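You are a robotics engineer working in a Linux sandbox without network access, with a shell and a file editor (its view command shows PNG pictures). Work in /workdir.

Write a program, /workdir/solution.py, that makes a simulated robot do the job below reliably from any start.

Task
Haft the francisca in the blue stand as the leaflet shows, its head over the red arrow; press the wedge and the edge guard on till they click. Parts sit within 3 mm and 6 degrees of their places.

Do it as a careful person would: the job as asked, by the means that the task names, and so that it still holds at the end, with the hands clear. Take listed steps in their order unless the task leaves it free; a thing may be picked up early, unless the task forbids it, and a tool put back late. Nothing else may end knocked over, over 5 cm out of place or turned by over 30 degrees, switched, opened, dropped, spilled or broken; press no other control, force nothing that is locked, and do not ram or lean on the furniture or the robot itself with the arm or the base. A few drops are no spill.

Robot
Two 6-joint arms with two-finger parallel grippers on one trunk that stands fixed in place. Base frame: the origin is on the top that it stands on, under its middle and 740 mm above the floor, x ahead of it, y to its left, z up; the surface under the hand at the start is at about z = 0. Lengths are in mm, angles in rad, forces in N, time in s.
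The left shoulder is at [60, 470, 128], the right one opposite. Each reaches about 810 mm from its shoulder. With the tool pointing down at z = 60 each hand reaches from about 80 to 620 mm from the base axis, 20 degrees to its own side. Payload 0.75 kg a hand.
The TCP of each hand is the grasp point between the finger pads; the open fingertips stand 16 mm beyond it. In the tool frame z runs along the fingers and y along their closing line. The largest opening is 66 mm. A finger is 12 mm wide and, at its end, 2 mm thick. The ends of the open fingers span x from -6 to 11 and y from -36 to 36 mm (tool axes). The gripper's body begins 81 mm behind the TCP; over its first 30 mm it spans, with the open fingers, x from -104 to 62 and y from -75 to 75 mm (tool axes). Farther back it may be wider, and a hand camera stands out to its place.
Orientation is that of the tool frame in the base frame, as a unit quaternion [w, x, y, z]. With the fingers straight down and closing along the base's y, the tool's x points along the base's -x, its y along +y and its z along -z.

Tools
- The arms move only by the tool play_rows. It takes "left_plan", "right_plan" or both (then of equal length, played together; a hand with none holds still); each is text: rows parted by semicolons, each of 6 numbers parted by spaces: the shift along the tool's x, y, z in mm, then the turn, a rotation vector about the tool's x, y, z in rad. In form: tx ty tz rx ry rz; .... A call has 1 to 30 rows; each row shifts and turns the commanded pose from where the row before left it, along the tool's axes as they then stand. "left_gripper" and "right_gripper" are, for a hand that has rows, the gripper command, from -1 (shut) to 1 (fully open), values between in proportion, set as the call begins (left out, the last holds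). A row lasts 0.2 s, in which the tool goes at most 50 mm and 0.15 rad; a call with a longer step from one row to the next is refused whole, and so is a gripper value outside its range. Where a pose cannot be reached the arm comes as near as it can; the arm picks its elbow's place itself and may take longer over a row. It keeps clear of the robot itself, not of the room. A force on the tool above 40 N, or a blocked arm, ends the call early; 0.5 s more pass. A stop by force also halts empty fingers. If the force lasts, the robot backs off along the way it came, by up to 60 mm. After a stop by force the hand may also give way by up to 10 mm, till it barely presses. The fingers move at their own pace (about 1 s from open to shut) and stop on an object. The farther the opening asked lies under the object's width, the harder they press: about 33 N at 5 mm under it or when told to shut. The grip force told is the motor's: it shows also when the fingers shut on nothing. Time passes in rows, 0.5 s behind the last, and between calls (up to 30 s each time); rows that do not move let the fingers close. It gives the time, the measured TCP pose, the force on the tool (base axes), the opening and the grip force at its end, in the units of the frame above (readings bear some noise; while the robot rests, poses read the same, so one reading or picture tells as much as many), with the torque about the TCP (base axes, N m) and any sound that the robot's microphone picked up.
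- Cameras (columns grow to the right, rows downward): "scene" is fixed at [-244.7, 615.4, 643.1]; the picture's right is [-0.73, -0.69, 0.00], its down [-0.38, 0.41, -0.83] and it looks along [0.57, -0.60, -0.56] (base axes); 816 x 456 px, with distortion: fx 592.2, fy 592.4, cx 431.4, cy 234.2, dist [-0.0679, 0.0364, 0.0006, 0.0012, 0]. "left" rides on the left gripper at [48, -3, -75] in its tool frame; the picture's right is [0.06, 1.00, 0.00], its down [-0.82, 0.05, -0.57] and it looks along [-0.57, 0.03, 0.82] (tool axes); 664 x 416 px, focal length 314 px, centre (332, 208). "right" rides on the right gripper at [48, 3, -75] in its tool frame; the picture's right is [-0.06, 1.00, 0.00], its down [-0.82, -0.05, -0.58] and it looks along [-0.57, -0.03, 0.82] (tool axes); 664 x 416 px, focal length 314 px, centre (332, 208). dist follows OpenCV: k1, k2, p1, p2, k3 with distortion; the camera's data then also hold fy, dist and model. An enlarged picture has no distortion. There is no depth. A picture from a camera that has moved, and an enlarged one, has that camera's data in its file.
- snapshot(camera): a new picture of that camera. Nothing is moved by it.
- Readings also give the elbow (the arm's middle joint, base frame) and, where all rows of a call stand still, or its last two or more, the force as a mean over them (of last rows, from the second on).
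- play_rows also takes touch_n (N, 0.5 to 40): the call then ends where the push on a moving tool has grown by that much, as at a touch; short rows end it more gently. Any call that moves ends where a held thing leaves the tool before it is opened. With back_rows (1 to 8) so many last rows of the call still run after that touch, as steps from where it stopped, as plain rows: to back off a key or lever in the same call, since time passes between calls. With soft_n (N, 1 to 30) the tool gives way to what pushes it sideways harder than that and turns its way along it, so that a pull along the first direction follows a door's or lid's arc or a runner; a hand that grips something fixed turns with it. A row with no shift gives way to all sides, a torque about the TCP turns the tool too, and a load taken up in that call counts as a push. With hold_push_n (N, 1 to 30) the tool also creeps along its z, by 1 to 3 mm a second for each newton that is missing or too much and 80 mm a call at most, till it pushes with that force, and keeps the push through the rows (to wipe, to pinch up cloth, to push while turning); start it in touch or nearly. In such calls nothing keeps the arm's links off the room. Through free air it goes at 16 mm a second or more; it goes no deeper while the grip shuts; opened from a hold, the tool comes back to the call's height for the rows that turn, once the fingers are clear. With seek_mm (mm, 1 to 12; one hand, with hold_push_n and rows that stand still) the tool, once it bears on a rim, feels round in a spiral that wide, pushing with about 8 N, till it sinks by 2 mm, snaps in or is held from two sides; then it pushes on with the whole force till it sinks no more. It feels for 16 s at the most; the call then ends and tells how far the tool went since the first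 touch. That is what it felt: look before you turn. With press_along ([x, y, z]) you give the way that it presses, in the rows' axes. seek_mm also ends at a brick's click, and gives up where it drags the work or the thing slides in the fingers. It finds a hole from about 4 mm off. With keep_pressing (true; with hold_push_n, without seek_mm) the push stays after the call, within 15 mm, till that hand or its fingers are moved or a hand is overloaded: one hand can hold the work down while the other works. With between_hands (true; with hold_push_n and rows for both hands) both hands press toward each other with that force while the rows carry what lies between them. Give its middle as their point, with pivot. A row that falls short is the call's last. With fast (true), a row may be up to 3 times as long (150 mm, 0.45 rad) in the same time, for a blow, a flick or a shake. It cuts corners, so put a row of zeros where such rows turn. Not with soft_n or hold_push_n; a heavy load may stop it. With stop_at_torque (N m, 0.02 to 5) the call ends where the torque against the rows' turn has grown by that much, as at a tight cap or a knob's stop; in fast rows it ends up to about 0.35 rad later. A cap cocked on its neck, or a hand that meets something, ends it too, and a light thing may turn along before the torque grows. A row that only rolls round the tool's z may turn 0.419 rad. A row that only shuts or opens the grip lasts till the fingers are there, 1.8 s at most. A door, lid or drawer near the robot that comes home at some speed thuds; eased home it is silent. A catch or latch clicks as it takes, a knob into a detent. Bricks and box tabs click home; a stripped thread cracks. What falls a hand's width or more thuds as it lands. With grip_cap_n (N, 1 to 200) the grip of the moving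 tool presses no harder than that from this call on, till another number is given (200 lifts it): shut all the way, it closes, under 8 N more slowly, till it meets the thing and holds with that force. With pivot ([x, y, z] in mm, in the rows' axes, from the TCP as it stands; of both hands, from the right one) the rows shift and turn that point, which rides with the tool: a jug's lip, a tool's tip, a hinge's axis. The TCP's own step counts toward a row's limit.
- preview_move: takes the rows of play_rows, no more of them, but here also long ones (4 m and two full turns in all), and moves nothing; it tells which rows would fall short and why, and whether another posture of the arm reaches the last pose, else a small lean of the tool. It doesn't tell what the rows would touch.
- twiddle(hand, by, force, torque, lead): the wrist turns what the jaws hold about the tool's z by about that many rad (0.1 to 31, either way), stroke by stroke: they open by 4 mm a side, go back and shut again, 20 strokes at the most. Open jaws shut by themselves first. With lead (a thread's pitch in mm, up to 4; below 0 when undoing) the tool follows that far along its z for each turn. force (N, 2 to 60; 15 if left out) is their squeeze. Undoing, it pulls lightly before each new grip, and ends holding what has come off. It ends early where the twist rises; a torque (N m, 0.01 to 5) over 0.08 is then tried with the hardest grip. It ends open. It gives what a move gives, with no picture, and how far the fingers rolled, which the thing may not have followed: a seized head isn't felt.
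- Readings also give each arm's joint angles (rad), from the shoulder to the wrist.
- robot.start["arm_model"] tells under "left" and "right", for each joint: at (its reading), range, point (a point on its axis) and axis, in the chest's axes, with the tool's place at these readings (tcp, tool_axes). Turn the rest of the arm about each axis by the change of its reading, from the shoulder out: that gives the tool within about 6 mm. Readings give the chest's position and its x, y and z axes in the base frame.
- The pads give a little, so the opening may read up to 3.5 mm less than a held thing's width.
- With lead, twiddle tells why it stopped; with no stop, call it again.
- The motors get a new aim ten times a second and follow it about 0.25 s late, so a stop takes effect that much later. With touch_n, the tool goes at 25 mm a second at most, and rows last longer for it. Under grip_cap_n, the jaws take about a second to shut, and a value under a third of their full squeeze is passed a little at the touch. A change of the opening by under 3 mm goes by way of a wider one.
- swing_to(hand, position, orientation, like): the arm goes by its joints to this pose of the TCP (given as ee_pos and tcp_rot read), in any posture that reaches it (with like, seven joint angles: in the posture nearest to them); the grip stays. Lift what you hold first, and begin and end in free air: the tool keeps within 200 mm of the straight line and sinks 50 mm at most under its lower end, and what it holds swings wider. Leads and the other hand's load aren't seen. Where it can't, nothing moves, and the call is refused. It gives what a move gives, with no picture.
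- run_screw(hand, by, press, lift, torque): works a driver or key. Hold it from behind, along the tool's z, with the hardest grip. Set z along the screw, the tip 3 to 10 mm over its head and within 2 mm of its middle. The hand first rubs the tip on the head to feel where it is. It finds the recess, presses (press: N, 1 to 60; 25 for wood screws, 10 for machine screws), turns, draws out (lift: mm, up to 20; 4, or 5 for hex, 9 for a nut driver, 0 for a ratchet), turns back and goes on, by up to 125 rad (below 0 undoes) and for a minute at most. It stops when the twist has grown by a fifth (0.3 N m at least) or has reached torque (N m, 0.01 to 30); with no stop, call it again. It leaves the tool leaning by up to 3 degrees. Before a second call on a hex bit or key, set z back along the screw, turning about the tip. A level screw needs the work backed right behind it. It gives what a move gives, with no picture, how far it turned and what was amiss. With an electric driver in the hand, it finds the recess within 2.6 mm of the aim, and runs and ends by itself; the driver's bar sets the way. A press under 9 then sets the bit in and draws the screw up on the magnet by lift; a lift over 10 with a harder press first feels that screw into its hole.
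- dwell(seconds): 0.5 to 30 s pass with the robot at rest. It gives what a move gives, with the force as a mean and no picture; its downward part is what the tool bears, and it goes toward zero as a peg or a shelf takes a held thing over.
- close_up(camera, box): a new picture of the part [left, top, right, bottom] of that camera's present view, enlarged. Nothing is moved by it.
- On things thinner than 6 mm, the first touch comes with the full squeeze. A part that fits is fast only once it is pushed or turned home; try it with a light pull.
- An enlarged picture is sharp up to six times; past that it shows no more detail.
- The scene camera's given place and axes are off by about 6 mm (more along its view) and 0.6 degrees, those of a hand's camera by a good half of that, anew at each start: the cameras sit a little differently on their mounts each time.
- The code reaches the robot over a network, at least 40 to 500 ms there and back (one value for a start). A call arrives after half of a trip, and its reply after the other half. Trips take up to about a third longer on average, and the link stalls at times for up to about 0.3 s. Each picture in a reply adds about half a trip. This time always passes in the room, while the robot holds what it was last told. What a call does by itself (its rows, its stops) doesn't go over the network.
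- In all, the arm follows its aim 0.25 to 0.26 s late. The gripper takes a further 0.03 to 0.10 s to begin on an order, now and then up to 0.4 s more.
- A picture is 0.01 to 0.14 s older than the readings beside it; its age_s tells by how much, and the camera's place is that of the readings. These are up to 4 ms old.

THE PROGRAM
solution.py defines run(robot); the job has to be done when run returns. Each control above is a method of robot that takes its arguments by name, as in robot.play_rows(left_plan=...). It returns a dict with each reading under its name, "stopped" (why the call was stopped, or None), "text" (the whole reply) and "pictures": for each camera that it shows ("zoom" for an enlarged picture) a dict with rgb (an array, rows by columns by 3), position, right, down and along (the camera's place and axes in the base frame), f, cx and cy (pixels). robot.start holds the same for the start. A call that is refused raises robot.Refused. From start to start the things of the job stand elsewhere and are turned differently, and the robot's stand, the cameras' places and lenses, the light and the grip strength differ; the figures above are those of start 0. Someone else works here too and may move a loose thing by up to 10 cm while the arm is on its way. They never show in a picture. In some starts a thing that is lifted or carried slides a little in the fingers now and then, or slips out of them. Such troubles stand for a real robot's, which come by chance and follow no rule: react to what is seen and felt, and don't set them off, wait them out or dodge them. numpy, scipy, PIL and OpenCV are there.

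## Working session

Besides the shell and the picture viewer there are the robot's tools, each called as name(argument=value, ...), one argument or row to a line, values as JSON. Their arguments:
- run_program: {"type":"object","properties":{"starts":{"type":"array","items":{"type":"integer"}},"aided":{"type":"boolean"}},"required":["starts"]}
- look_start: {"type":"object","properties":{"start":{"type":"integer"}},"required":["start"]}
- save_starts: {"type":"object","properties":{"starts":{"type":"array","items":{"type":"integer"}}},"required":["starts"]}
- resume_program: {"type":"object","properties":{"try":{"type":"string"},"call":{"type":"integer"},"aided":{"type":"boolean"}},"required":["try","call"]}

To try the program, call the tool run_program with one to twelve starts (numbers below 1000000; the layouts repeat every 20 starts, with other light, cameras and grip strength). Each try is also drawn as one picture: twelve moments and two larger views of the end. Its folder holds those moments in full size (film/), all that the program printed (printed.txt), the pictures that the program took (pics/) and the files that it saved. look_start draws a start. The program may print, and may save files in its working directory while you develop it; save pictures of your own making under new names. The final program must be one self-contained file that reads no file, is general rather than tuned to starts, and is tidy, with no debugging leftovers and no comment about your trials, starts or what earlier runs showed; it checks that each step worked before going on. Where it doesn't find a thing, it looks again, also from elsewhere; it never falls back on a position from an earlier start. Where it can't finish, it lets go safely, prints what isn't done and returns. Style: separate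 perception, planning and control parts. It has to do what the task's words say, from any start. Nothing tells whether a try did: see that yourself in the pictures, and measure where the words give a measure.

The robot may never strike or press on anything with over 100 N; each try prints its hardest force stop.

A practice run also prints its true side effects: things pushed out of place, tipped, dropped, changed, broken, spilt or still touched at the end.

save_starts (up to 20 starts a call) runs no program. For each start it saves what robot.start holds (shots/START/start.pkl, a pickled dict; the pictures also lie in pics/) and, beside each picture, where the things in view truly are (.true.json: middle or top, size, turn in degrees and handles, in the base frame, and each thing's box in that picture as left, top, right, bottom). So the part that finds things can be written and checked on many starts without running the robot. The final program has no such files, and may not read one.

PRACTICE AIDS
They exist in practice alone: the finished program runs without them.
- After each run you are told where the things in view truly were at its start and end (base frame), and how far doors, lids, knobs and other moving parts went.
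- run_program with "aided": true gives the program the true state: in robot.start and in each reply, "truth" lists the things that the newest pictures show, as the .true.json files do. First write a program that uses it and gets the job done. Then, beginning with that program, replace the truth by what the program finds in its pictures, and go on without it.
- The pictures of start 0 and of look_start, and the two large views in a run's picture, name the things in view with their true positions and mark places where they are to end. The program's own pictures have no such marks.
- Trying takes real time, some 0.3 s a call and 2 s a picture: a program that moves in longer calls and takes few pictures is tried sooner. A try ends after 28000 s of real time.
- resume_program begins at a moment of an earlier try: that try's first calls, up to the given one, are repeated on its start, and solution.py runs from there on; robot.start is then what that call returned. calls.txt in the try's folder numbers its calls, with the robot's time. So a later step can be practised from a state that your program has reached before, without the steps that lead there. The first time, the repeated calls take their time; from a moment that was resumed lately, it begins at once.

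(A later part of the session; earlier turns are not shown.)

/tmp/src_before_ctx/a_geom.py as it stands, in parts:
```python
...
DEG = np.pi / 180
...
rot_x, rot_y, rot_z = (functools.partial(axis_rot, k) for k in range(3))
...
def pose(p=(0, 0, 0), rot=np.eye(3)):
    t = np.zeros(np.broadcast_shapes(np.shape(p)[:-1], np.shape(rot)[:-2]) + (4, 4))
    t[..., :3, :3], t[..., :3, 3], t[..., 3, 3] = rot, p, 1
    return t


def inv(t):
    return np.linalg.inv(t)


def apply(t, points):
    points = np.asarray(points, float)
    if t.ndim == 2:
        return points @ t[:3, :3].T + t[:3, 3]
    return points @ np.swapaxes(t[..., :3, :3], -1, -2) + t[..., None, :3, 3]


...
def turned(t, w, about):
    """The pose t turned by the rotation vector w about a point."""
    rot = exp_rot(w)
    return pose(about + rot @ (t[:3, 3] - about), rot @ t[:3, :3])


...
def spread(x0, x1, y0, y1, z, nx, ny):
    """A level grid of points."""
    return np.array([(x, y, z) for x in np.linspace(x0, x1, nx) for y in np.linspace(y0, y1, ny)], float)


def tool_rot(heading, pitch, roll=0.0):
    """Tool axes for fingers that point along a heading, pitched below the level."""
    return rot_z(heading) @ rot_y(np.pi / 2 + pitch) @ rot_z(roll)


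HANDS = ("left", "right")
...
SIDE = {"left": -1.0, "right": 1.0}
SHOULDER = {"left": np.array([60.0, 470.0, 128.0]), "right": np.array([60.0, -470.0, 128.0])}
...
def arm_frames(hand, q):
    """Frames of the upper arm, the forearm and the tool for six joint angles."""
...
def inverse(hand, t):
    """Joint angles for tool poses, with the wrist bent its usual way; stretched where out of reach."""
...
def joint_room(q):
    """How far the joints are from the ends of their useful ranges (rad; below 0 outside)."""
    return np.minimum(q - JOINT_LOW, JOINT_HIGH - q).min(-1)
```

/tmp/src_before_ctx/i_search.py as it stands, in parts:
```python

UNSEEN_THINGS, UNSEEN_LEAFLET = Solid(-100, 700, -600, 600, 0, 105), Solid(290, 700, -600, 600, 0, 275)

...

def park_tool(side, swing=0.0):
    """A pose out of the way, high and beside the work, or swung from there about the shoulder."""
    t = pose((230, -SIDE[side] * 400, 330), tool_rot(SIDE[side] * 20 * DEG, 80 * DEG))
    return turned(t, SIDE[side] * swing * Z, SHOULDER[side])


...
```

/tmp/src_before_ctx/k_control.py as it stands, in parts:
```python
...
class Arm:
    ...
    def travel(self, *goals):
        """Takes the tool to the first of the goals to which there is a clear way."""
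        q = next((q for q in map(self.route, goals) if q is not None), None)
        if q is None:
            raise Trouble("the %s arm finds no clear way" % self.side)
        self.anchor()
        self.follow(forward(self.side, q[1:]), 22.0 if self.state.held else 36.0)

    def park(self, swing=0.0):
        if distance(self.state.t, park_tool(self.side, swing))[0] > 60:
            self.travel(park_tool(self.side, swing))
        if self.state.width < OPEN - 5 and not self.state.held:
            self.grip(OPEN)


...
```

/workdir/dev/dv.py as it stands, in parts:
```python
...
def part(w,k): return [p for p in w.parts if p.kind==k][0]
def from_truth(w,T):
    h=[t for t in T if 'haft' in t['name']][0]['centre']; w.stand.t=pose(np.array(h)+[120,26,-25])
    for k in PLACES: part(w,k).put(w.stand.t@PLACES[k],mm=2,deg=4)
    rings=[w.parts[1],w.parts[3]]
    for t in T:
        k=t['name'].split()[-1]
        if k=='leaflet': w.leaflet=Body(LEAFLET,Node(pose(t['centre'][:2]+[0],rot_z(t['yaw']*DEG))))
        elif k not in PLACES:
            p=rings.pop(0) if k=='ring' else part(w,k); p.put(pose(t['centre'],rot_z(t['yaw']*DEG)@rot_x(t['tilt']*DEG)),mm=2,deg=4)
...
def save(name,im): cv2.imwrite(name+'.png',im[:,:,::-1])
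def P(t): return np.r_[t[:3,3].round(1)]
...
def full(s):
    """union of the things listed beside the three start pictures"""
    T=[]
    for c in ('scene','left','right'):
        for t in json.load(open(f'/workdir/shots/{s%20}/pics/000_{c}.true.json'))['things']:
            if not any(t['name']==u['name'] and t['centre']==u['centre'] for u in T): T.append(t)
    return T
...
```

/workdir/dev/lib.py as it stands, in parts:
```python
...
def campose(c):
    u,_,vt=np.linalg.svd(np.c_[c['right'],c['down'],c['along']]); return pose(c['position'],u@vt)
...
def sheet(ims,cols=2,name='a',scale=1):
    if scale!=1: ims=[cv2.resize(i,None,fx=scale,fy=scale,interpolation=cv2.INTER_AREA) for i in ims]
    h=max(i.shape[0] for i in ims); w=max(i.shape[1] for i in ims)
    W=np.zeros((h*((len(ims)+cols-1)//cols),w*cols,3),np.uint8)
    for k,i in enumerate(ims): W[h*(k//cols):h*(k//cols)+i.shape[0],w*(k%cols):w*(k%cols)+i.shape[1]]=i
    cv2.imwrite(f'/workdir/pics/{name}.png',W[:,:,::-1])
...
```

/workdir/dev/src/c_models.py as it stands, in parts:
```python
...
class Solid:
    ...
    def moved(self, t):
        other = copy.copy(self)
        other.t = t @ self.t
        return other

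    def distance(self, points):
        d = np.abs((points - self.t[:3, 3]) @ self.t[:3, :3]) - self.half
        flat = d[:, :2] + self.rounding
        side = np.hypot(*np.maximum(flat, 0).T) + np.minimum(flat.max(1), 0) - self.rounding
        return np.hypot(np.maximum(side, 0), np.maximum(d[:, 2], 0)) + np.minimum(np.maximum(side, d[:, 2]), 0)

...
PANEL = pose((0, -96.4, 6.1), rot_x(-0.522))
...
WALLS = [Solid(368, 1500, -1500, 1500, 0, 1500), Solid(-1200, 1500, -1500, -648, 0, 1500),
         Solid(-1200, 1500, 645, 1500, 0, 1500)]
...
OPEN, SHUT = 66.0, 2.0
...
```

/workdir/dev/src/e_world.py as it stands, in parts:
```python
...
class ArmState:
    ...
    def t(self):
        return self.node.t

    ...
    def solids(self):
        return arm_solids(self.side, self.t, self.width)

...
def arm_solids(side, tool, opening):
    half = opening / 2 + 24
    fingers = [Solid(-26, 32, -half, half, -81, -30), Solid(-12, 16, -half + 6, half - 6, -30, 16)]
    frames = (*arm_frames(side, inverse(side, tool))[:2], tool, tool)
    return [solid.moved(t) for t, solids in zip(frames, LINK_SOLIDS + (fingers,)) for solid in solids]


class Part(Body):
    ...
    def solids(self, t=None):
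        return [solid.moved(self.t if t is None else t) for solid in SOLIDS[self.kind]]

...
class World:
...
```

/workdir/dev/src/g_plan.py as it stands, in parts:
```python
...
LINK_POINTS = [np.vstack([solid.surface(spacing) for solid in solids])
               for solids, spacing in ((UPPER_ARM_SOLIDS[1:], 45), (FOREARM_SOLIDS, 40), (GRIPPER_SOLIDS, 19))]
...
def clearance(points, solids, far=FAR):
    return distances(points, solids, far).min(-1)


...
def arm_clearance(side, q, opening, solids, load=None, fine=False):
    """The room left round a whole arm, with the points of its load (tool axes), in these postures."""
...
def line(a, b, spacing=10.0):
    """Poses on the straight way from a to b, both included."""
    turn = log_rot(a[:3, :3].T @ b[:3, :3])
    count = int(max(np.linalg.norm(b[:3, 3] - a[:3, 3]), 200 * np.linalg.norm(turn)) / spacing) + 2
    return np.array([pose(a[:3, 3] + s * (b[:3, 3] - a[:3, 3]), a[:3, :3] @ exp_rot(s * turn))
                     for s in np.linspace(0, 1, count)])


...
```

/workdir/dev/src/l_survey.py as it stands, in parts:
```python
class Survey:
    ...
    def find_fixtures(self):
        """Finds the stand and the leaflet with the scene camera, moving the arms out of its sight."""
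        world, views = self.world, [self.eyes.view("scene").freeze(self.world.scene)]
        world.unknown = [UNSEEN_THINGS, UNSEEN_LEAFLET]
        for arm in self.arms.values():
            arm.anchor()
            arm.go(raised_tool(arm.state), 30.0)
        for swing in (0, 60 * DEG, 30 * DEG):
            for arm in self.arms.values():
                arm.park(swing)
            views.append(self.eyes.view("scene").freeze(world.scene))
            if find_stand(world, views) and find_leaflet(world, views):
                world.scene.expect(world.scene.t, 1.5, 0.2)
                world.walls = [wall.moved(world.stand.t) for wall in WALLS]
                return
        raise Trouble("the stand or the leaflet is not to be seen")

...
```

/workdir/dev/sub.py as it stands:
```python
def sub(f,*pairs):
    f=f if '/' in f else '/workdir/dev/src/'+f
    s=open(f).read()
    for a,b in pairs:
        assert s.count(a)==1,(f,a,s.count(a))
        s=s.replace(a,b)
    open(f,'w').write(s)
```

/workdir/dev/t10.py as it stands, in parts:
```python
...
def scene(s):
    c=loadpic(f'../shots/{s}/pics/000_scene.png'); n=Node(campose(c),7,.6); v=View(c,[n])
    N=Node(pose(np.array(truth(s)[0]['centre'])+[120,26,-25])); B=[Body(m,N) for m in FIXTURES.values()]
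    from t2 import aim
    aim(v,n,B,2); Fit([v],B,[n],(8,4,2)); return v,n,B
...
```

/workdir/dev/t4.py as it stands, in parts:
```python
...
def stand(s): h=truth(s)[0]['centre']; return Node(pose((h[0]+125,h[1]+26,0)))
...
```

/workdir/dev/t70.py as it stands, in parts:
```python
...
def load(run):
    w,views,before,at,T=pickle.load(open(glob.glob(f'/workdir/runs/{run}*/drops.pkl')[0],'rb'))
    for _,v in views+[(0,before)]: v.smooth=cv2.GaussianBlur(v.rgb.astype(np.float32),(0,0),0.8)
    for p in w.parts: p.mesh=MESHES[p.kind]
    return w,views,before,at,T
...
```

View /workdir/pics/a.png

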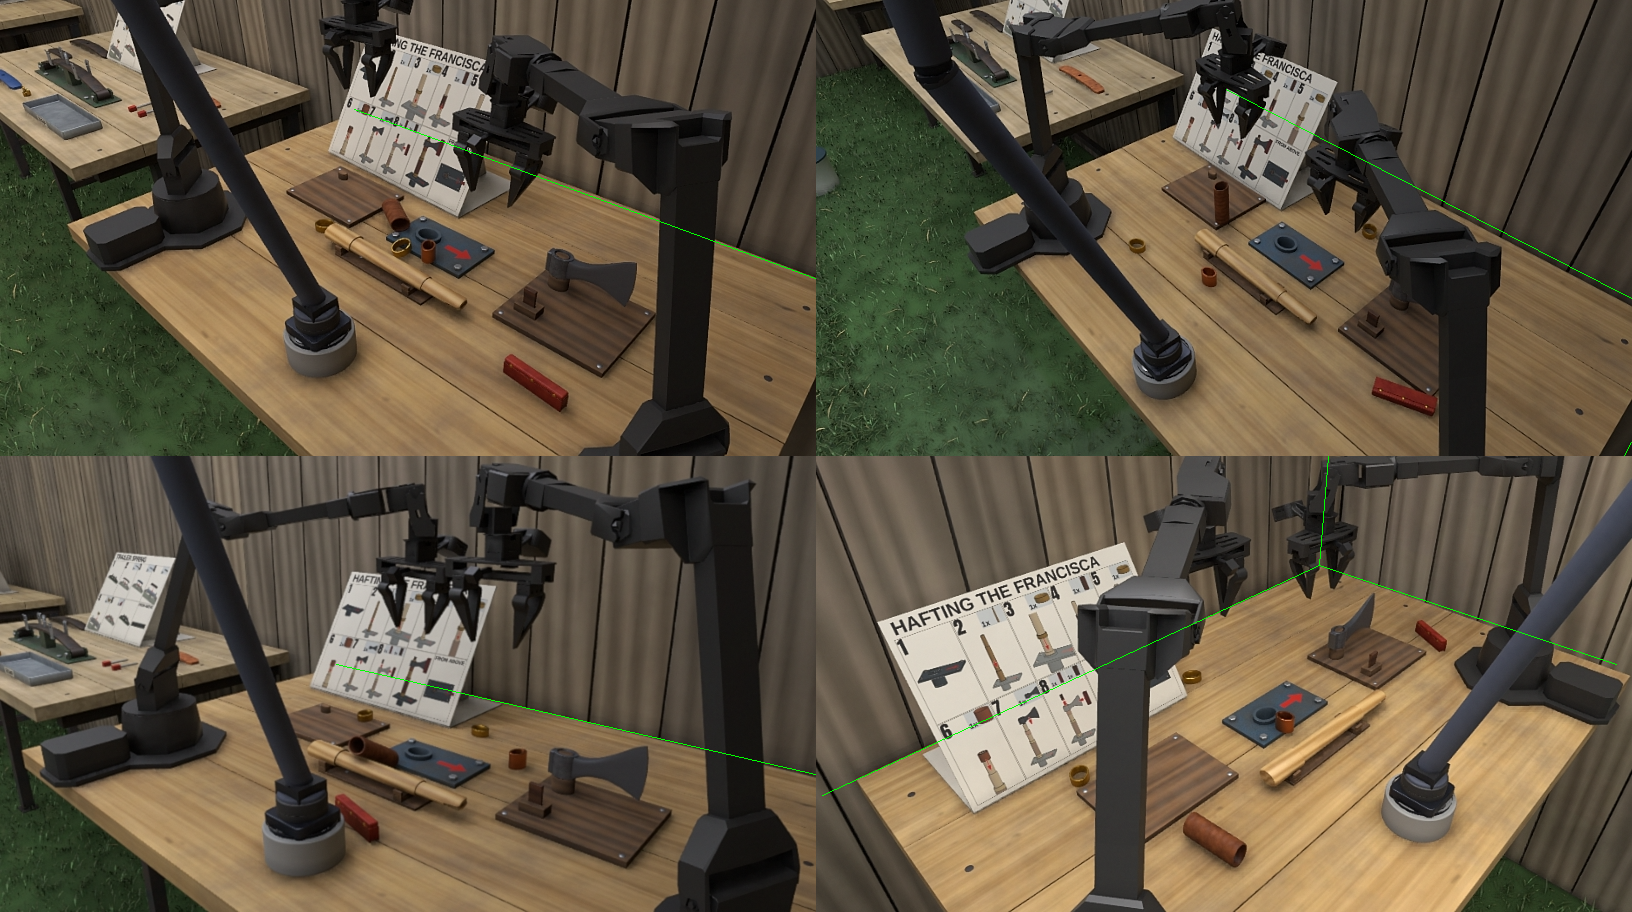

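```bash
cd /workdir/dev; cat > t88.py <<'E'
from dv import *
ims=[]
for s in sorted(int(x) for x in os.listdir('../shots') if x.isdigit()):
    st=pickle.load(open(f'../shots/{s}/start.pkl','rb')); w=World(st,st['pictures']); from_truth(w,full(s%20)); p=st['pictures']['scene']; im=p['rgb'].copy()
    T=campose(p); o=P(w.stand.t)
    if o[1]<50: continue
    print(s,P(T).round(),o)
    def pr(x): 
        l=apply(inv(T),np.array(x,float)); return (int(p['f']*l[0]/l[2]+p['cx']),int(p['f']*l[1]/l[2]+p['cy']))
    for a,b in (((368,300,0),(368,-648,0)),((368,-648,0),(-200,-648,0)),((368,-648,0),(368,-648,300))):
        cv2.line(im,pr(o+a),pr(o+b),(0,255,0),1)
    if P(T)[1]>0: ims.append(im)
sheet(ims[:4],2,scale=0.8)
E
python t88.py
```

```text
2 [-347. -517.  612.] [315.  80.   0.]
11 [-407. -525.  417.] [315.  80.   0.]
15 [-433.  980.  554.] [265.  80.   0.]
17 [-231.  838.  692.] [315.  80.   0.]
19 [-239. -466.  745.] [365.  80.   0.]
1002 [-275. -380.  806.] [315.  80.   0.]
1011 [-270. -376.  778.] [315.  80.   0.]
1015 [-457.  803.  816.] [265.  80.   0.]
1017 [-314.  822.  645.] [315.  80.   0.]
1019 [ 65. 885. 636.] [365.  80.   0.]
1022 [-274. -436.  764.] [315.  80.   0.]
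1031 [-496.  961. 1394.] [315.  80.   0.]
1035 [-232. -486.  694.] [265.  80.   0.]
1037 [-355. -525.  659.] [315.  80.   0.]
```

View /workdir/pics/a.png

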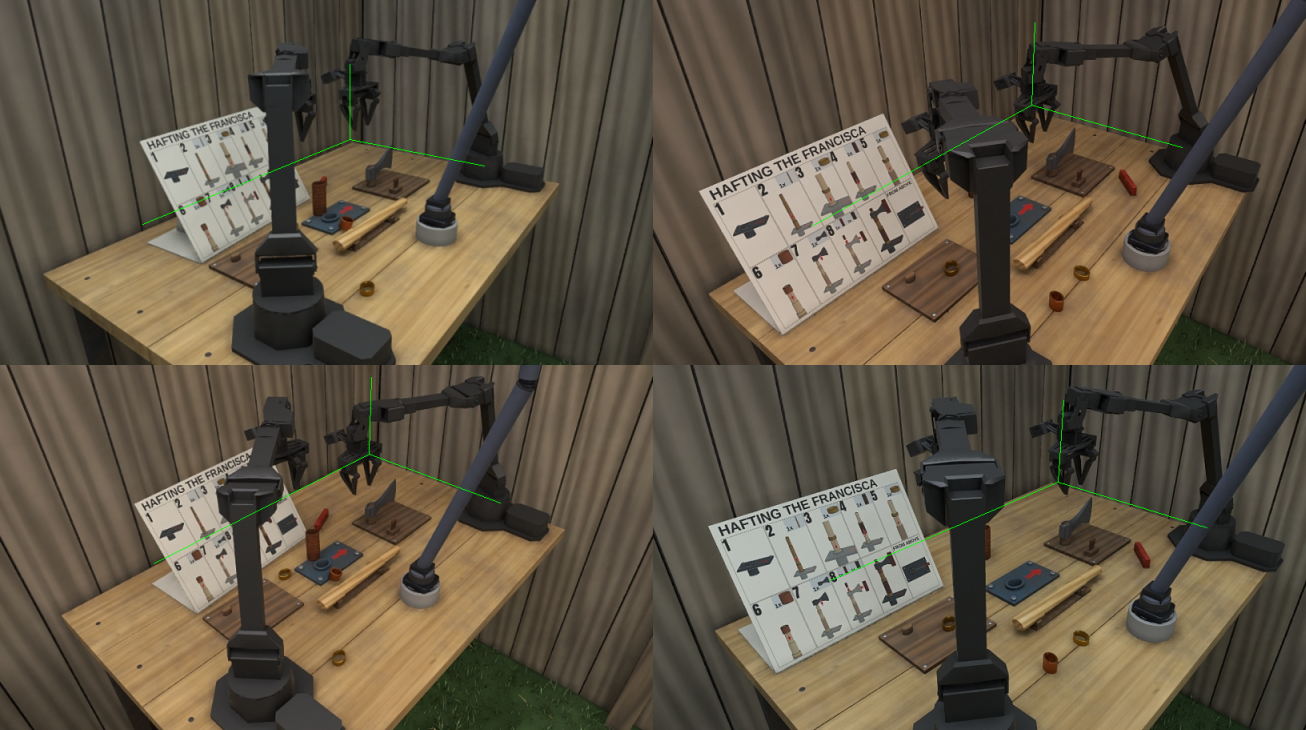

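```bash
cd /workdir/dev; cat src/f_eyes.py; cat > t89.py <<'E'
from dv import *
def ptool(side,reach,head,z,pitch=80):
    s=SIDE[side]; return pose(SHOULDER[side]*[1,1,0]+rot_z(s*head*DEG)@[reach,0,0]+z*Z,tool_rot(s*head*DEG,pitch*DEG))
C=[(184,22,330),(185,3,330),(230,5,330),(280,5,330),(340,0,330),(420,0,330),(340,-5,400),(300,30,400),(340,70,330),(340,45,400),(420,20,330)]
for c in C:
    q=inverse('right',ptool('right',*c)); fr=arm_frames('right',q); print(c,(q/DEG).round(),joint_room(q).round(2),[apply(f,p)[:,1].min().round() for f,p in zip(fr,LINK_POINTS)],[apply(f,p)[:,0].max().round() for f,p in zip(fr,LINK_POINTS)])
R=[]
for s in sorted(int(x) for x in os.listdir('../shots') if x.isdigit()):
    st=pickle.load(open(f'../shots/{s}/start.pkl','rb')); w=World(st,st['pictures']); from_truth(w,full(s%20)); eye=P(w.scene.t)
    sets=[apply(w.stand.t,spread(-45,45,-110,55,8,5,8)),apply(w.stand.t,spread(-90,80,-405,-215,10,5,5)),apply(w.leaflet.t@PANEL,spread(-200,200,10,280,0,7,5)[:,[0,2,1]]),apply(w.stand.t,spread(-250,150,-400,350,10,8,12))]
    row=[]
    for c in C:
        S=[x for h in HANDS for x in arm_solids(h,ptool(h,*c),OPEN)]
        row.append([(clearance(eye+(p-eye)[:,None]*np.linspace(0.02,0.98,100)[:,None],S)<0).mean() for p in sets])
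    R.append(row)
R=np.array(R); np.save('/tmp/R.npy',R)
for k,c in enumerate(C): print(c,'mean',R[:,k].mean(0),'n>0.3',(R[:,k]>0.3).sum(0))
for a,b in itertools.combinations(range(1,len(C)),2):
    m=np.minimum(R[:,a],R[:,b]); 
    if a<4: print(C[a],C[b],m.mean(0),(m>0.3).sum(0))
E
python t89.py
```

```text
# ======================================================================================
# Perception: taking pictures and measuring in them
# ======================================================================================

class Eyes:
    """Takes pictures, and keeps the table's colour as each camera sees it."""

    SPOTS = spread(0, 500, -440, 440, 0, 26, 45)

    def __init__(self, robot, world):
        self.robot, self.world, self.samples = robot, world, {camera: np.zeros((0, 3)) for camera in (*HANDS, "scene")}

    def chain(self, camera):
        arm = self.world.arms.get(camera)
        return [arm.node, arm.mount] if arm else [self.world.scene]

    def view(self, camera, picture=None):
        picture = picture or self.robot.snapshot(camera=camera)["pictures"][camera]
        arm = self.world.arms.get(camera)
        if arm:
            arm.move(camera_pose(picture) @ inv(arm.told_mount))
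        view = View(picture, self.chain(camera), self.world.blockers(camera))
        if len(self.samples[camera]) < 2500:
            spots = self.SPOTS[self.world.ground(self.SPOTS) == 0]
            u, v = np.rint(view.project(spots[view.shows(spots)])[0]).astype(int).T
            self.samples[camera] = np.vstack([self.samples[camera], colours(view.smooth[v, u])])
        view.table = np.median(self.samples[camera], 0) if len(self.samples[camera]) else np.zeros(3)
        return view

    def zoom(self, camera, points, border=15.0):
        """An enlarged view of these points with a border (mm) round them."""
        lens = self.robot.start["pictures"][camera]
        size = np.array(lens["rgb"].shape[1::-1])
        local = apply(inv(chain_pose(self.chain(camera))), points)
        pixels = local[:, :2] / np.maximum(local[:, 2:], 10) * lens["f"] + [lens["cx"], lens["cy"]]
        span = np.ptp(pixels, axis=0) + 2 * border * lens["f"] / max(local[:, 2].mean(), 10)
        half = size / 2 * np.clip((span / size).max(), 1 / 5, 1)
        middle = np.clip((pixels.min(0) + pixels.max(0)) / 2, half, size - half)
        corners = [int(v) for v in (*(middle - half), *(middle + half))]
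        return self.view(camera, self.robot.close_up(camera=camera, box=corners)["pictures"]["zoom"])

    def learn(self, fit):
        """Takes what a fit says of the hands into their calibration."""
        for arm in self.world.arms.values():
            if arm.node in fit.free:
                arm.calibration.learn(arm.node, arm.q, fit.covariance(arm.node))

    def find_mount(self, side, view):
        """Finds how a hand's camera sits from where its finger tips show."""
        arm = self.world.arms[side]
        shift, _, _ = best_shift(view, arm.tips, 30)
        arm.mount.t = step(arm.mount.t, np.r_[-shift / view.f * 80, 0, 0, 0, 0])
        Fit([view], arm.tips, [arm.mount], (4, 2, 1))

    def locate_hand(self, side, view):
        """Finds a hand's true pose from the fixtures in its camera's view, and tells whether that worked."""
        arm, fixtures = self.world.arms[side], self.world.fixtures
        doubt = arm.doubt
        for span in ([3 * doubt] if doubt > 0.6 * DEG else []) + [2 * DEG]:
            rolls = np.arange(-span, span, 1.5 * DEG) if span > 2 * DEG else [0.0]
            shift, roll, _ = best_shift(view, fixtures, view.f * span * 1.1, rolls, self.world.known_parts())
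            turn = view.t[:3, :3] @ [shift[1] / view.f, -shift[0] / view.f, -roll]
            arm.node.t = turned(arm.node.t, turn, view.t[:3, 3])
        fit = Fit([view], fixtures, [arm.node], (10, 5, 2.5, 1.5), self.world.known_parts())
        good = fit.support() > 0.45 and fit.seen() > 100
        if good:
            self.learn(fit)
        arm.calibration.node(arm.node, arm.q)
        return good

    def measure(self, views, bodies, nodes):
        """Fits the bodies, the fixtures and the first view's fingers, with these nodes and the cameras free to move."""
        cameras = list(dict.fromkeys(view.chain[0] for view in views))
        tips = [tip for arm in self.world.arms.values() if arm.node is cameras[0] and views[1:] for tip in arm.tips]
        return Fit(views, bodies + self.world.fixtures + tips, cameras + nodes, (5, 3, 1.5, 1), self.world.known_parts())


def blind_line(fit, views, part, bases, point, way):
    """The line, across a part's way in, along which the views do not tell how it stands to its bases; else None."""
    info, flat = 0.02 * np.eye(3), np.eye(3) - np.outer(way, way)
    for view in views:
        if min(fit.found(view, [part], point, 120), fit.found(view, bases, point, 70)) > 25:
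            sight = unit(point - view.t[:3, 3])
            info += np.eye(3) - np.outer(sight, sight)
    spreads, lines = np.linalg.eigh(flat @ np.linalg.inv(info) @ flat)
    return lines[:, -1] if spreads[-1] > 5 else None
(184, 22, 330) [ 22. -36. 102.   0. 104.  -0.] 0.27 [np.float64(-582.0), np.float64(-562.0), np.float64(-489.0)] [np.float64(43.0), np.float64(240.0), np.float64(316.0)]
(185, 3, 330) [  3. -35. 102.   0. 103.  -0.] 0.27 [np.float64(-519.0), np.float64(-516.0), np.float64(-538.0)] [np.float64(35.0), np.float64(242.0), np.float64(330.0)]
(230, 5, 330) [  5. -28.  97.   0. 100.  -0.] 0.33 [np.float64(-523.0), np.float64(-518.0), np.float64(-529.0)] [np.float64(45.0), np.float64(287.0), np.float64(375.0)]
(280, 5, 330) [  5. -19.  90.  -0.  99.   0.] 0.36 [np.float64(-519.0), np.float64(-514.0), np.float64(-525.0)] [np.float64(56.0), np.float64(336.0), np.float64(424.0)]
(340, 0, 330) [ 0. -8. 79.  0. 98.  0.] 0.37 [np.float64(-508.0), np.float64(-508.0), np.float64(-545.0)] [np.float64(102.0), np.float64(394.0), np.float64(485.0)]
(420, 0, 330) [  0.   9.  59.   0. 102.   0.] 0.3 [np.float64(-508.0), np.float64(-508.0), np.float64(-545.0)] [np.float64(185.0), np.float64(475.0), np.float64(565.0)]
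(340, -5, 400) [ -5.  -1.  57.   0. 114.  -0.] 0.09 [np.float64(-514.0), np.float64(-535.0), np.float64(-576.0)] [np.float64(135.0), np.float64(401.0), np.float64(484.0)]
(300, 30, 400) [ 30.  -9.  66.  -0. 113.   0.] 0.11 [np.float64(-538.0), np.float64(-511.0), np.float64(-409.0)] [np.float64(110.0), np.float64(336.0), np.float64(403.0)]
(340, 70, 330) [70. -8. 79. -0. 98.  0.] 0.37 [np.float64(-543.0), np.float64(-488.0), np.float64(-229.0)] [np.float64(110.0), np.float64(208.0), np.float64(251.0)]
(340, 45, 400) [ 45.  -1.  57.  -0. 114.  -0.] 0.09 [np.float64(-515.0), np.float64(-477.0), np.float64(-317.0)] [np.float64(138.0), np.float64(325.0), np.float64(376.0)]
(420, 20, 330) [ 20.   9.  59.  -0. 102.   0.] 0.3 [np.float64(-500.0), np.float64(-478.0), np.float64(-413.0)] [np.float64(191.0), np.float64(462.0), np.float64(541.0)]
(184, 22, 330) mean [0.19 0.12 0.17 0.14] n>0.3 [14  7 17  8]
(185, 3, 330) mean [0.23 0.17 0.19 0.18] n>0.3 [18 14 21 13]
(230, 5, 330) mean [0.2  0.13 0.2  0.15] n>0.3 [16 12 21  8]
(280, 5, 330) mean [0.17 0.1  0.21 0.12] n>0.3 [14  7 22  6]
(340, 0, 330) mean [0.09 0.07 0.2  0.1 ] n>0.3 [ 6  5 22  2]
(420, 0, 330) mean [0.04 0.07 0.18 0.09] n>0.3 [ 3  5 15  5]
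(340, -5, 400) mean [0.06 0.06 0.17 0.09] n>0.3 [ 4  5 14  2]
(300, 30, 400) mean [0.06 0.07 0.14 0.09] n>0.3 [ 3  5 11  2]
(340, 70, 330) mean [0.07 0.1  0.22 0.12] n>0.3 [ 5  8 24  2]
(340, 45, 400) mean [0.03 0.07 0.13 0.09] n>0.3 [ 2  6 12  2]
(420, 20, 330) mean [0.04 0.07 0.17 0.09] n>0.3 [2 6 7 4]
(185, 3, 330) (230, 5, 330) [0.19 0.12 0.18 0.15] [15 12 19  8]
(185, 3, 330) (280, 5, 330) [0.15 0.09 0.18 0.12] [13  7 17  6]
(185, 3, 330) (340, 0, 330) [0.07 0.06 0.17 0.1 ] [ 5  5 15  2]
(185, 3, 330) (420, 0, 330) [0.04 0.06 0.15 0.08] [ 3  5 10  4]
(185, 3, 330) (340, -5, 400) [0.05 0.06 0.15 0.09] [3 5 9 2]
(185, 3, 330) (300, 30, 400) [0.04 0.06 0.13 0.09] [2 5 9 2]
(185, 3, 330) (340, 70, 330) [0.02 0.04 0.11 0.09] [ 1  4 10  0]
(185, 3, 330) (340, 45, 400) [0.02 0.06 0.11 0.09] [1 5 9 2]
(185, 3, 330) (420, 20, 330) [0.04 0.06 0.14 0.09] [2 6 6 3]
(230, 5, 330) (280, 5, 330) [0.16 0.09 0.18 0.12] [14  7 18  6]
(230, 5, 330) (340, 0, 330) [0.07 0.06 0.18 0.1 ] [ 6  5 16  2]
(230, 5, 330) (420, 0, 330) [0.03 0.04 0.16 0.08] [ 3  4 11  3]
(230, 5, 330) (340, -5, 400) [0.05 0.06 0.16 0.09] [ 4  4 11  2]
(230, 5, 330) (300, 30, 400) [0.04 0.06 0.13 0.09] [3 5 9 2]
(230, 5, 330) (340, 70, 330) [0.02 0.05 0.11 0.09] [ 2  4 10  0]
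(230, 5, 330) (340, 45, 400) [0.02 0.05 0.11 0.08] [2 5 9 2]
(230, 5, 330) (420, 20, 330) [0.04 0.06 0.15 0.08] [2 5 6 3]
(280, 5, 330) (340, 0, 330) [0.08 0.06 0.19 0.1 ] [ 6  5 18  2]
(280, 5, 330) (420, 0, 330) [0.02 0.04 0.17 0.07] [ 2  3 10  3]
(280, 5, 330) (340, -5, 400) [0.05 0.05 0.17 0.08] [ 4  4 13  2]
(280, 5, 330) (300, 30, 400) [0.05 0.05 0.13 0.09] [3 3 7 2]
(280, 5, 330) (340, 70, 330) [0.02 0.04 0.11 0.08] [ 2  2 10  0]
(280, 5, 330) (340, 45, 400) [0.02 0.04 0.11 0.08] [2 3 9 2]
(280, 5, 330) (420, 20, 330) [0.03 0.05 0.15 0.08] [2 4 6 3]
```

```bash
cd /workdir/dev; python - <<'E'
from sub import sub
sub('i_search.py',('''def park_tool(side, swing=0.0):
    """A pose out of the way, high and beside the work, or swung from there about the shoulder."""
    t = pose((230, -SIDE[side] * 400, 330), tool_rot(SIDE[side] * 20 * DEG, 80 * DEG))
    return turned(t, SIDE[side] * swing * Z, SHOULDER[side])
''','''def park_tool(side, reach, heading, height):
    """A pose above the things on the table, at a heading (degrees) from the shoulder toward the other arm."""
    turn = SIDE[side] * heading * DEG
    return pose(SHOULDER[side] * [1, 1, 0] + rot_z(turn) @ [reach, 0, height], tool_rot(turn, 80 * DEG))
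'''),('''UNSEEN_THINGS, UNSEEN_LEAFLET =''','''PARKS = ((370, 10, 350), (360, 55, 370), (200, 3, 330))
UNSEEN_THINGS, UNSEEN_LEAFLET ='''))
sub('k_control.py',('''    def park(self, swing=0.0):
        if distance(self.state.t, park_tool(self.side, swing))[0] > 60:
            self.travel(park_tool(self.side, swing))
''','''    def park(self, place=PARKS[0]):
        if distance(self.state.t, park_tool(self.side, *place))[0] > 60:
            self.travel(park_tool(self.side, *place))
'''))
sub('l_survey.py',('''        for swing in (0, 60 * DEG, 30 * DEG):
            for arm in self.arms.values():
                arm.park(swing)
''','''        for place in PARKS:
            for arm in self.arms.values():
                arm.park(place)
'''))
E
cat > t87.py <<'E'
from dv import *
for s in range(20):
    st=pickle.load(open(f'../shots/{s%20}/start.pkl','rb')); w=World(st,st['pictures']); from_truth(w,full(s)); w.walls=[x.moved(w.stand.t) for x in WALLS]
    out=[]
    for side in HANDS:
        for sw in PARKS:
            q=inverse(side,park_tool(side,*sw))[None]
            out.append((round(float(arm_clearance(side,q,OPEN,w.solids()+[UNSEEN_THINGS,UNSEEN_LEAFLET])[0])),round(float(joint_room(q)[0]),2)))
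    print(s,P(w.stand.t).round(),out)
E
python t87.py; grep -n "walls" dv.py t30.py; sed -i 's/^def from_truth(w,T):/def from_truth(w,T):/; s/w.stand.t=pose(np.array(h)+\[120,26,-25\])/w.stand.t=pose(np.array(h)+[120,26,-25]); w.walls=[x.moved(w.stand.t) for x in WALLS]/' dv.py; (python t30.py 0 1 2 3 4 5 6 7 8 9 > /tmp/o1.txt &); python t30.py 10 11 12 13 14 15 16 17 18 19; sleep 8; cat /tmp/o1.txt
```

```text
0 [315. -20.   0.] [(30, 0.28), (30, 0.2), (30, 0.29), (30, 0.28), (30, 0.2), (30, 0.29)]
1 [365.  30.   0.] [(30, 0.28), (30, 0.2), (30, 0.29), (30, 0.28), (30, 0.2), (30, 0.29)]
2 [315.  80.   0.] [(30, 0.28), (30, 0.2), (30, 0.29), (30, 0.28), (30, 0.2), (30, 0.29)]
3 [265. -20.   0.] [(30, 0.28), (30, 0.2), (30, 0.29), (30, 0.28), (30, 0.2), (30, 0.29)]
4 [265.  30.   0.] [(30, 0.28), (30, 0.2), (30, 0.29), (30, 0.28), (30, 0.2), (30, 0.29)]
5 [365.  30.   0.] [(30, 0.28), (30, 0.2), (30, 0.29), (30, 0.28), (30, 0.2), (30, 0.29)]
6 [315. -20.   0.] [(30, 0.28), (30, 0.2), (30, 0.29), (30, 0.28), (30, 0.2), (30, 0.29)]
7 [215. -20.   0.] [(30, 0.28), (30, 0.2), (30, 0.29), (30, 0.28), (30, 0.2), (30, 0.29)]
8 [215. -20.   0.] [(30, 0.28), (30, 0.2), (30, 0.29), (30, 0.28), (30, 0.2), (30, 0.29)]
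9 [265.  30.   0.] [(30, 0.28), (30, 0.2), (30, 0.29), (30, 0.28), (30, 0.2), (30, 0.29)]
10 [215. -20.   0.] [(30, 0.28), (30, 0.2), (30, 0.29), (30, 0.28), (30, 0.2), (30, 0.29)]
11 [315.  80.   0.] [(30, 0.28), (30, 0.2), (30, 0.29), (30, 0.28), (30, 0.2), (30, 0.29)]
12 [265.  30.   0.] [(30, 0.28), (30, 0.2), (30, 0.29), (30, 0.28), (30, 0.2), (30, 0.29)]
13 [315. -20.   0.] [(30, 0.28), (30, 0.2), (30, 0.29), (30, 0.28), (30, 0.2), (30, 0.29)]
14 [365. -20.   0.] [(30, 0.28), (30, 0.2), (30, 0.29), (30, 0.28), (30, 0.2), (30, 0.29)]
15 [265.  80.   0.] [(30, 0.28), (30, 0.2), (30, 0.29), (30, 0.28), (30, 0.2), (30, 0.29)]
16 [215. -20.   0.] [(30, 0.28), (30, 0.2), (30, 0.29), (30, 0.28), (30, 0.2), (30, 0.29)]
17 [315.  80.   0.] [(30, 0.28), (30, 0.2), (30, 0.29), (30, 0.28), (30, 0.2), (30, 0.29)]
18 [315.  30.   0.] [(30, 0.28), (30, 0.2), (30, 0.29), (30, 0.28), (30, 0.2), (30, 0.29)]
19 [365.  80.   0.] [(30, 0.28), (30, 0.2), (30, 0.29), (30, 0.28), (30, 0.2), (30, 0.29)]
10 28 |
11 20 grip>[ 60 160  45] l 0.4; |
12 16 |; ring l 4.6
13 14 |
14 11 |
15 17 |; wedge l 5.4
16 32 guard>[ 400 -200   13] r 0.0; grip>[ 40 200  45] l 2.4; |
17 15 |
18 11 |
19 13 guard>[ 120 -140   49] r 3.6; |; wedge l 4.9
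0 21 |
1 30 ring>[440 440   7] l 2.9; ring>[140  40   7] r 3.7; |
2 20 |
3 13 |
4 20 collar>[ 440 -260   14] r 0.2; ring>[ 40 140   7] l 3.7; |
5 10 |
6 21 grip>[ 500 -440   45] r 1.2; |
7 19 ring>[ 340 -160    7] l 4.9; |
8 14 |; ring l 5.1
9 15 |
```

```bash
cd /workdir/dev; cat sm.sh; awk '/CARRY haft/{c++} c>=2' ../runs/041_start91/dev.txt | grep -v "^   fit\|blind\|locate\|hold" | cut -c1-170 | head -90
```

```text
#!/bin/bash
# short summary of runs
for d in /workdir/runs/$1*; do echo "== $d"; grep -E "CARRY|TROUBLE|LOOSE|inspect|press|Traceback|Error|False short" $d/dev.txt | sed -e 's/ grasp .*call/ call/' -e 's/ t None//' | cut -c1-${2:-130}; done
CARRY haft right cost 0.8 spot None w 30 open 52 back 50 grasp [ -0.   -4.1 155.6] call 93 t None
  travel left [229. 400. 333.] err 3.0 call 95
  travel right [226.  38.  69.] err 2.3 call 97
  take [ 0.6  1.4  0.1 -0.1  0.3 -0.1] width 28.3
  travel right [311.  80. 201.] err 0.2 call 107
  travel left [315. 174.  53.] err 1.9 call 108
  measure gate 60.0 short 73.1 off 2.4 turn 2.1 lean 0
  aligned 7 short 74.5 off 1.4 turn 0.3
  advance 48.0 True short 53.9 off 2.2 turn 0.5 [-0.6  4.1  6.1]
  LOOSE short 51.9 off 21.8 turn 4.2 -> False short 51.4 off 4.9 turn 1.1
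  advance 7 False short 51.4 off 4.9 turn 1.1 [ -1.7 -15.4   2.7]
  measure gate 60.0 short 80.0 off 3.4 turn 1.6 lean 0
  measure gate 60.0 short 75.6 off 1.2 turn 0.7 lean 0
  aligned 10 short 65.4 off 0.7 turn 0.2
  LOOSE short 55.1 off 3.6 turn 0.8 -> True short 54.0 off 3.9 turn 0.7
  advance 48.0 True short 54.0 off 3.9 turn 0.7 [ -1.5 -16.    1.4]
  LOOSE short 49.2 off 18.1 turn 4.2 -> False short 47.4 off 3.7 turn 1.1
  advance 7 False short 47.4 off 3.7 turn 1.1 [ -0.5 -13.2   3. ]
  measure gate 60.0 short 83.8 off 2.3 turn 2.7 lean 0
  measure gate 60.0 short 74.0 off 2.4 turn 0.7 lean 0
  aligned 10 short 65.0 off 0.7 turn 0.2
  LOOSE short 55.2 off 2.3 turn 0.6 -> True short 53.7 off 3.7 turn 0.6
  advance 48.0 True short 53.7 off 3.7 turn 0.6 [ -1.4 -13.4   0.4]
  LOOSE short 49.3 off 19.2 turn 3.9 -> False short 48.3 off 5.3 turn 1.2
  advance 7 False short 48.3 off 5.3 turn 1.2 [ -1.4 -14.2   2.4]
  !! TROUBLE the haft catches on its way in call 176
  travel left [231. 402. 332.] err 3.1 call 179
  travel right [ 478. -391.   60.] err 3.6 call 181
  press 4 short -5.4 off 3.3 turn 0.7 [-4.5 -0.2 11.9] []
STATE 4 call 191
CARRY haft right cost 1.4 spot None w 30 open 52 back 50 grasp [  0.   -5.1 154.7] call 191 t None
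  travel right [ 485. -415.   65.] err 3.9 call 193
  take [ 0.2  0.5  0.2 -0.1  0.1  0. ] width 28.0
  travel right [312.  78. 201.] err 4.2 call 204
  travel left [317. 176.  54.] err 3.3 call 205
  measure gate 60.0 short 72.3 off 2.6 turn 1.8 lean 0
  aligned 8 short 70.5 off 1.6 turn 0.5
  advance 48.0 True short 53.6 off 3.0 turn 0.6 [0.1 3.4 6.1]
  LOOSE short 48.1 off 15.4 turn 3.6 -> False short 47.2 off 7.3 turn 1.2
  advance 7 False short 47.2 off 7.3 turn 1.2 [  0.5 -15.2   5.4]
  measure gate 60.0 short 82.2 off 5.1 turn 3.1 lean 0
  measure gate 60.0 short 75.4 off 0.8 turn 0.5 lean 0
  aligned 8 short 75.4 off 0.8 turn 0.5
  advance 48.0 True short 54.5 off 3.3 turn 0.6 [-0.3  1.4  4.4]
  LOOSE short 52.5 off 15.7 turn 3.9 -> False short 52.9 off 5.5 turn 1.5
  advance 7 False short 52.9 off 5.5 turn 1.5 [ -0.2 -12.    4.9]
  measure gate 60.0 short 78.3 off 3.5 turn 18.9 lean 0
  measure gate 60.0 short 74.0 off 0.7 turn 2.9 lean 0
  aligned 9 short 71.1 off 0.5 turn 0.6
  advance 48.0 True short 47.7 off 1.1 turn 0.2 [-0.1 -0.3  2.6]
  advance 7 True short 9.9 off 1.4 turn 0.4 [ -1.2 -10.5   3.8]
  press 4 short -0.8 off 3.7 turn 1.1 [ -2.4 -12.1   9.7] []
  inspect True short -0.1 off 0.4 turn 1.6 twists [-1.5]
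STATE 5 call 266
CARRY ring left cost 2.5 spot None w 29 open 51 back 50 grasp [-3.8  0.  11.1] call 266 t None
  travel right [ 233. -404.  326.] err 6.0 call 267
  travel left [376. 273.  90.] err 2.0 call 270
  travel left [338. 259.  58.] err 0.7 call 273
  take [ 0.  -0.5  1.2 -0.1  0.2 -0.4] width 29.2
  travel left [312.  85. 319.] err 2.8 call 283
  travel right [127.  30. 326.] err 1.1 call 284
  measure gate 244.0 short 256.9 off 1.7 turn 5.2 lean 0
  measure gate 244.0 short 261.0 off 2.5 turn 0.3 lean 0
  aligned 9 short 252.3 off 1.1 turn 0.2
  advance 232.0 True short 231.5 off 2.0 turn 0.1 [ 0.9 -1.8  2.8]
  advance 189.5 True short 189.5 off 1.1 turn 0.2 [ 1.5 -0.1  2.7]
  measure gate 167.5 short 182.0 off 2.6 turn 0.4 lean 0
  aligned 5 short 176.8 off 0.9 turn 0.2
  advance 155.5 True short 156.5 off 0.8 turn 0.3 [1.3 0.  3.8]
  advance 7 True short 10.1 off 1.8 turn 0.2 [ 1.  -1.2  4.2]
  press 2 short -0.7 off 2.1 turn 0.4 [0.8 0.5 6.2] []
  inspect True short -0.1 off 0.7 turn 2.6 twists [-1.2 -1.8]
STATE 6 call 315
CARRY grip left cost 0.6 spot None w 30 open 52 back 50 grasp [-0.5  0.   4.6] call 315 t None
  travel right [ 232. -405.  326.] err 6.9 call 316
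  travel left [ 58. 160. 155.] err 3.2 call 318
  travel left [102. 162.  78.] err 1.5 call 321
  take [-0.4 -0.7  1.4 -0.  -0.1 -0.3] width 27.5
  travel left [311.  77. 350.] err 4.3 call 330
  travel right [233.  30. 283.] err 4.3 call 331
  measure gate 230.0 short 245.6 off 5.0 turn 1.9 lean 0
  measure gate 230.0 short 246.6 off 2.5 turn 2.7 lean 0
  aligned 9 short 240.3 off 1.2 turn 0.1
  advance 218.0 True short 218.0 off 0.6 turn 0.2 [ 3.7 -3.5  3. ]
  advance 175.5 True short 174.9 off 0.4 turn 0.3 [ 4.9 -4.3  3.5]
  measure gate 153.5 short 166.2 off 2.0 turn 8.2 lean 0
  measure gate 153.5 short 168.5 off 2.2 turn 0.6 lean 0
  aligned 10 short 158.2 off 0.3 turn 0.2
  advance 141.5 True short 141.8 off 0.4 turn 0.3 [ 0.8 -0.9  3.3]
  advance 7 True short 9.5 off 1.0 turn 0.1 [ 1.1 -0.4  4.2]
```

```bash
cd /workdir/dev; awk '/CARRY haft/{c++} c>=2' ../runs/041_start91/dev.txt | awk '/CARRY ring/{exit} 1' | grep "fit\|hold\|LOOSE\|take" | cut -c1-150 | head -70; grep -n "def haft\|HAFT" src/c_models.py | head -20
```

```text
   fit 10 haft [0.62] E[-1.3 -1.5 -1.4] y-1 t84/94 L 0.93 arm 0.5/0.2
   fit 11 haft [0.7] E[-1.3 -1.6 -1.2] y-1 t84/94 L 1.02 arm 0.1/0.2
  take [ 0.6  1.4  0.1 -0.1  0.3 -0.1] width 28.3
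   hold 12 1.0 [-1.3  3.3  0.   1.4  0.2 -0. ] 28.2 E[-0.4 -2.7 -0.3] y-1 t86/94
   hold  1.03 [-0.6  0.1 -2.1  0.2  0.2 -0.2] 28.2 E[-0.9 -0.2  0.2] y12 t1/0
   fit 13 haft [0.74 0.79 0.71] E[-1.2 -0.4  0.1] y10 t1/0 L 1.02 arm 0.0/0.0 0.4/0.6
  LOOSE short 51.9 off 21.8 turn 4.2 -> False short 51.4 off 4.9 turn 1.1
   hold  1.01 [ 0.8 -2.4  3.9 -1.1 -0.3 -0.2] 27.5 E[ 0.4 -1.  -0. ] y19 t1/1
   fit 14 haft [0.78 0.76 0.51] E[ 0.2 -0.7 -0.1] y18 t1/1 L 0.94 arm 0.0/0.0 1.1/0.4
   hold  1.03 [ 0.  -0.2  1.   0.2 -0.   0.8] 27.5 E[-0.9 -0.1  0.6] y19 t1/1
   fit 15 haft [0.82 0.76 0.51] E[-0.5 -0.3  0.6] y18 t1/1 L 0.95 arm 0.0/0.0 1.7/0.1
  LOOSE short 55.1 off 3.6 turn 0.8 -> True short 54.0 off 3.9 turn 0.7
  LOOSE short 49.2 off 18.1 turn 4.2 -> False short 47.4 off 3.7 turn 1.1
   hold  1.09 [ 0.3 -0.8  7.1  0.1 -0.1 -0.2] 27.5 E[-0.6 -0.2 -0.1] y14 t1/1
   fit 16 haft [0.85 0.83 0.68] E[-0.8 -0.3 -0.2] y11 t0/1 L 1.04 arm 0.0/0.0 0.9/0.4
   hold  1.08 [-0.  -0.5  1.  -0.1  0.   1.7] 27.5 E[-0.9 -0.5  0. ] y13 t0/0
   fit 17 haft [0.89 0.78 0.66] E[-1.  -0.5 -0. ] y11 t0/0 L 1.04 arm 0.0/0.0 0.4/0.3
  LOOSE short 55.2 off 2.3 turn 0.6 -> True short 53.7 off 3.7 turn 0.6
  LOOSE short 49.3 off 19.2 turn 3.9 -> False short 48.3 off 5.3 turn 1.2
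   hold 18 0.91 [-0.6 -3.6  0.1 -1.6  0.2 -0. ] 27.3 E[ 0.4  0.7 -3.4] y-0 t88/91
   fit 19 haft [0.63] E[ 0.5 -2.2  2.4] y1 t89/91 L 0.94 arm 5.3/0.6
   fit 20 haft [0.56] E[-0.1  2.   4.6] y1 t89/91 L 0.85 arm 2.3/0.2
   fit 21 haft [0.63] E[-0.3  1.9  5.2] y1 t90/91 L 0.93 arm 1.3/0.1
  take [ 0.2  0.5  0.2 -0.1  0.1  0. ] width 28.0
   hold 22 0.86 [-1.   0.   0.3 -0.2  0.5 -0. ] 28.0 E[-0.9  0.7  4.2] y0 t89/91
   hold  0.92 [ 0.6 -2.5 -0.6 -0.4 -0.2  0.1] 28.0 E[ 0.2 -0.3  0.3] y11 t1/0
   fit 23 haft [0.73 0.74 0.72] E[-0.3 -0.5  0.3] y9 t0/0 L 0.97 arm 0.0/0.0 1.2/0.2
  LOOSE short 48.1 off 15.4 turn 3.6 -> False short 47.2 off 7.3 turn 1.2
   hold  0.95 [-0.1 -4.6  8.  -1.5  0.1 -0.1] 27.5 E[-0.7 -0.2  0.1] y15 t2/2
   fit 24 haft [0.71 0.82 0.61] E[-0.8 -0.2  0.1] y13 t2/2 L 0.93 arm 0.0/0.0 0.3/0.2
   hold  0.99 [ 0.   0.3 -0.5  0.2  0.   1.8] 27.5 E[-1.8 -0.8 -0.1] y15 t0/0
   fit 25 haft [0.81 0.77 0.64] E[-1.5 -0.7  0.4] y13 t0/0 L 0.96 arm 0.0/0.0 0.2/0.2
  LOOSE short 52.5 off 15.7 turn 3.9 -> False short 52.9 off 5.5 turn 1.5
   hold  0.85 [  0.1  -4.2   2.4  -1.2  -0.3 -22.1] 26.1 E[-0.   0.3  0. ] y-3 t2/2
   fit 26 haft [0.83 0.61 0.73] E[-0.8  0.   0.2] y0 t2/2 L 0.93 arm 0.0/0.0 0.7/0.4
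   hold  0.96 [ 0.  -1.1 -0.5  0.1  0.2 -3.9] 26.1 E[-0.9 -0.2  0. ] y-4 t0/0
   fit 27 haft [0.82 0.77 0.8 ] E[-0.6 -0.4  0. ] y3 t0/0 L 1.01 arm 0.0/0.0 1.5/0.1
   fit 28 haft [0.84 0.53 0.8 ] E[-1.2 -0.3 -0.1] y1 t0/0 L 0.98 arm 0.0/0.0 1.3/0.3
6:HAFT_BALANCE, HAFT_SHOULDER, HAFT_TIP, HAFT_THICKNESS = 134.0, 235.5, 312.0, 21.8
25:def haft_mesh():
```

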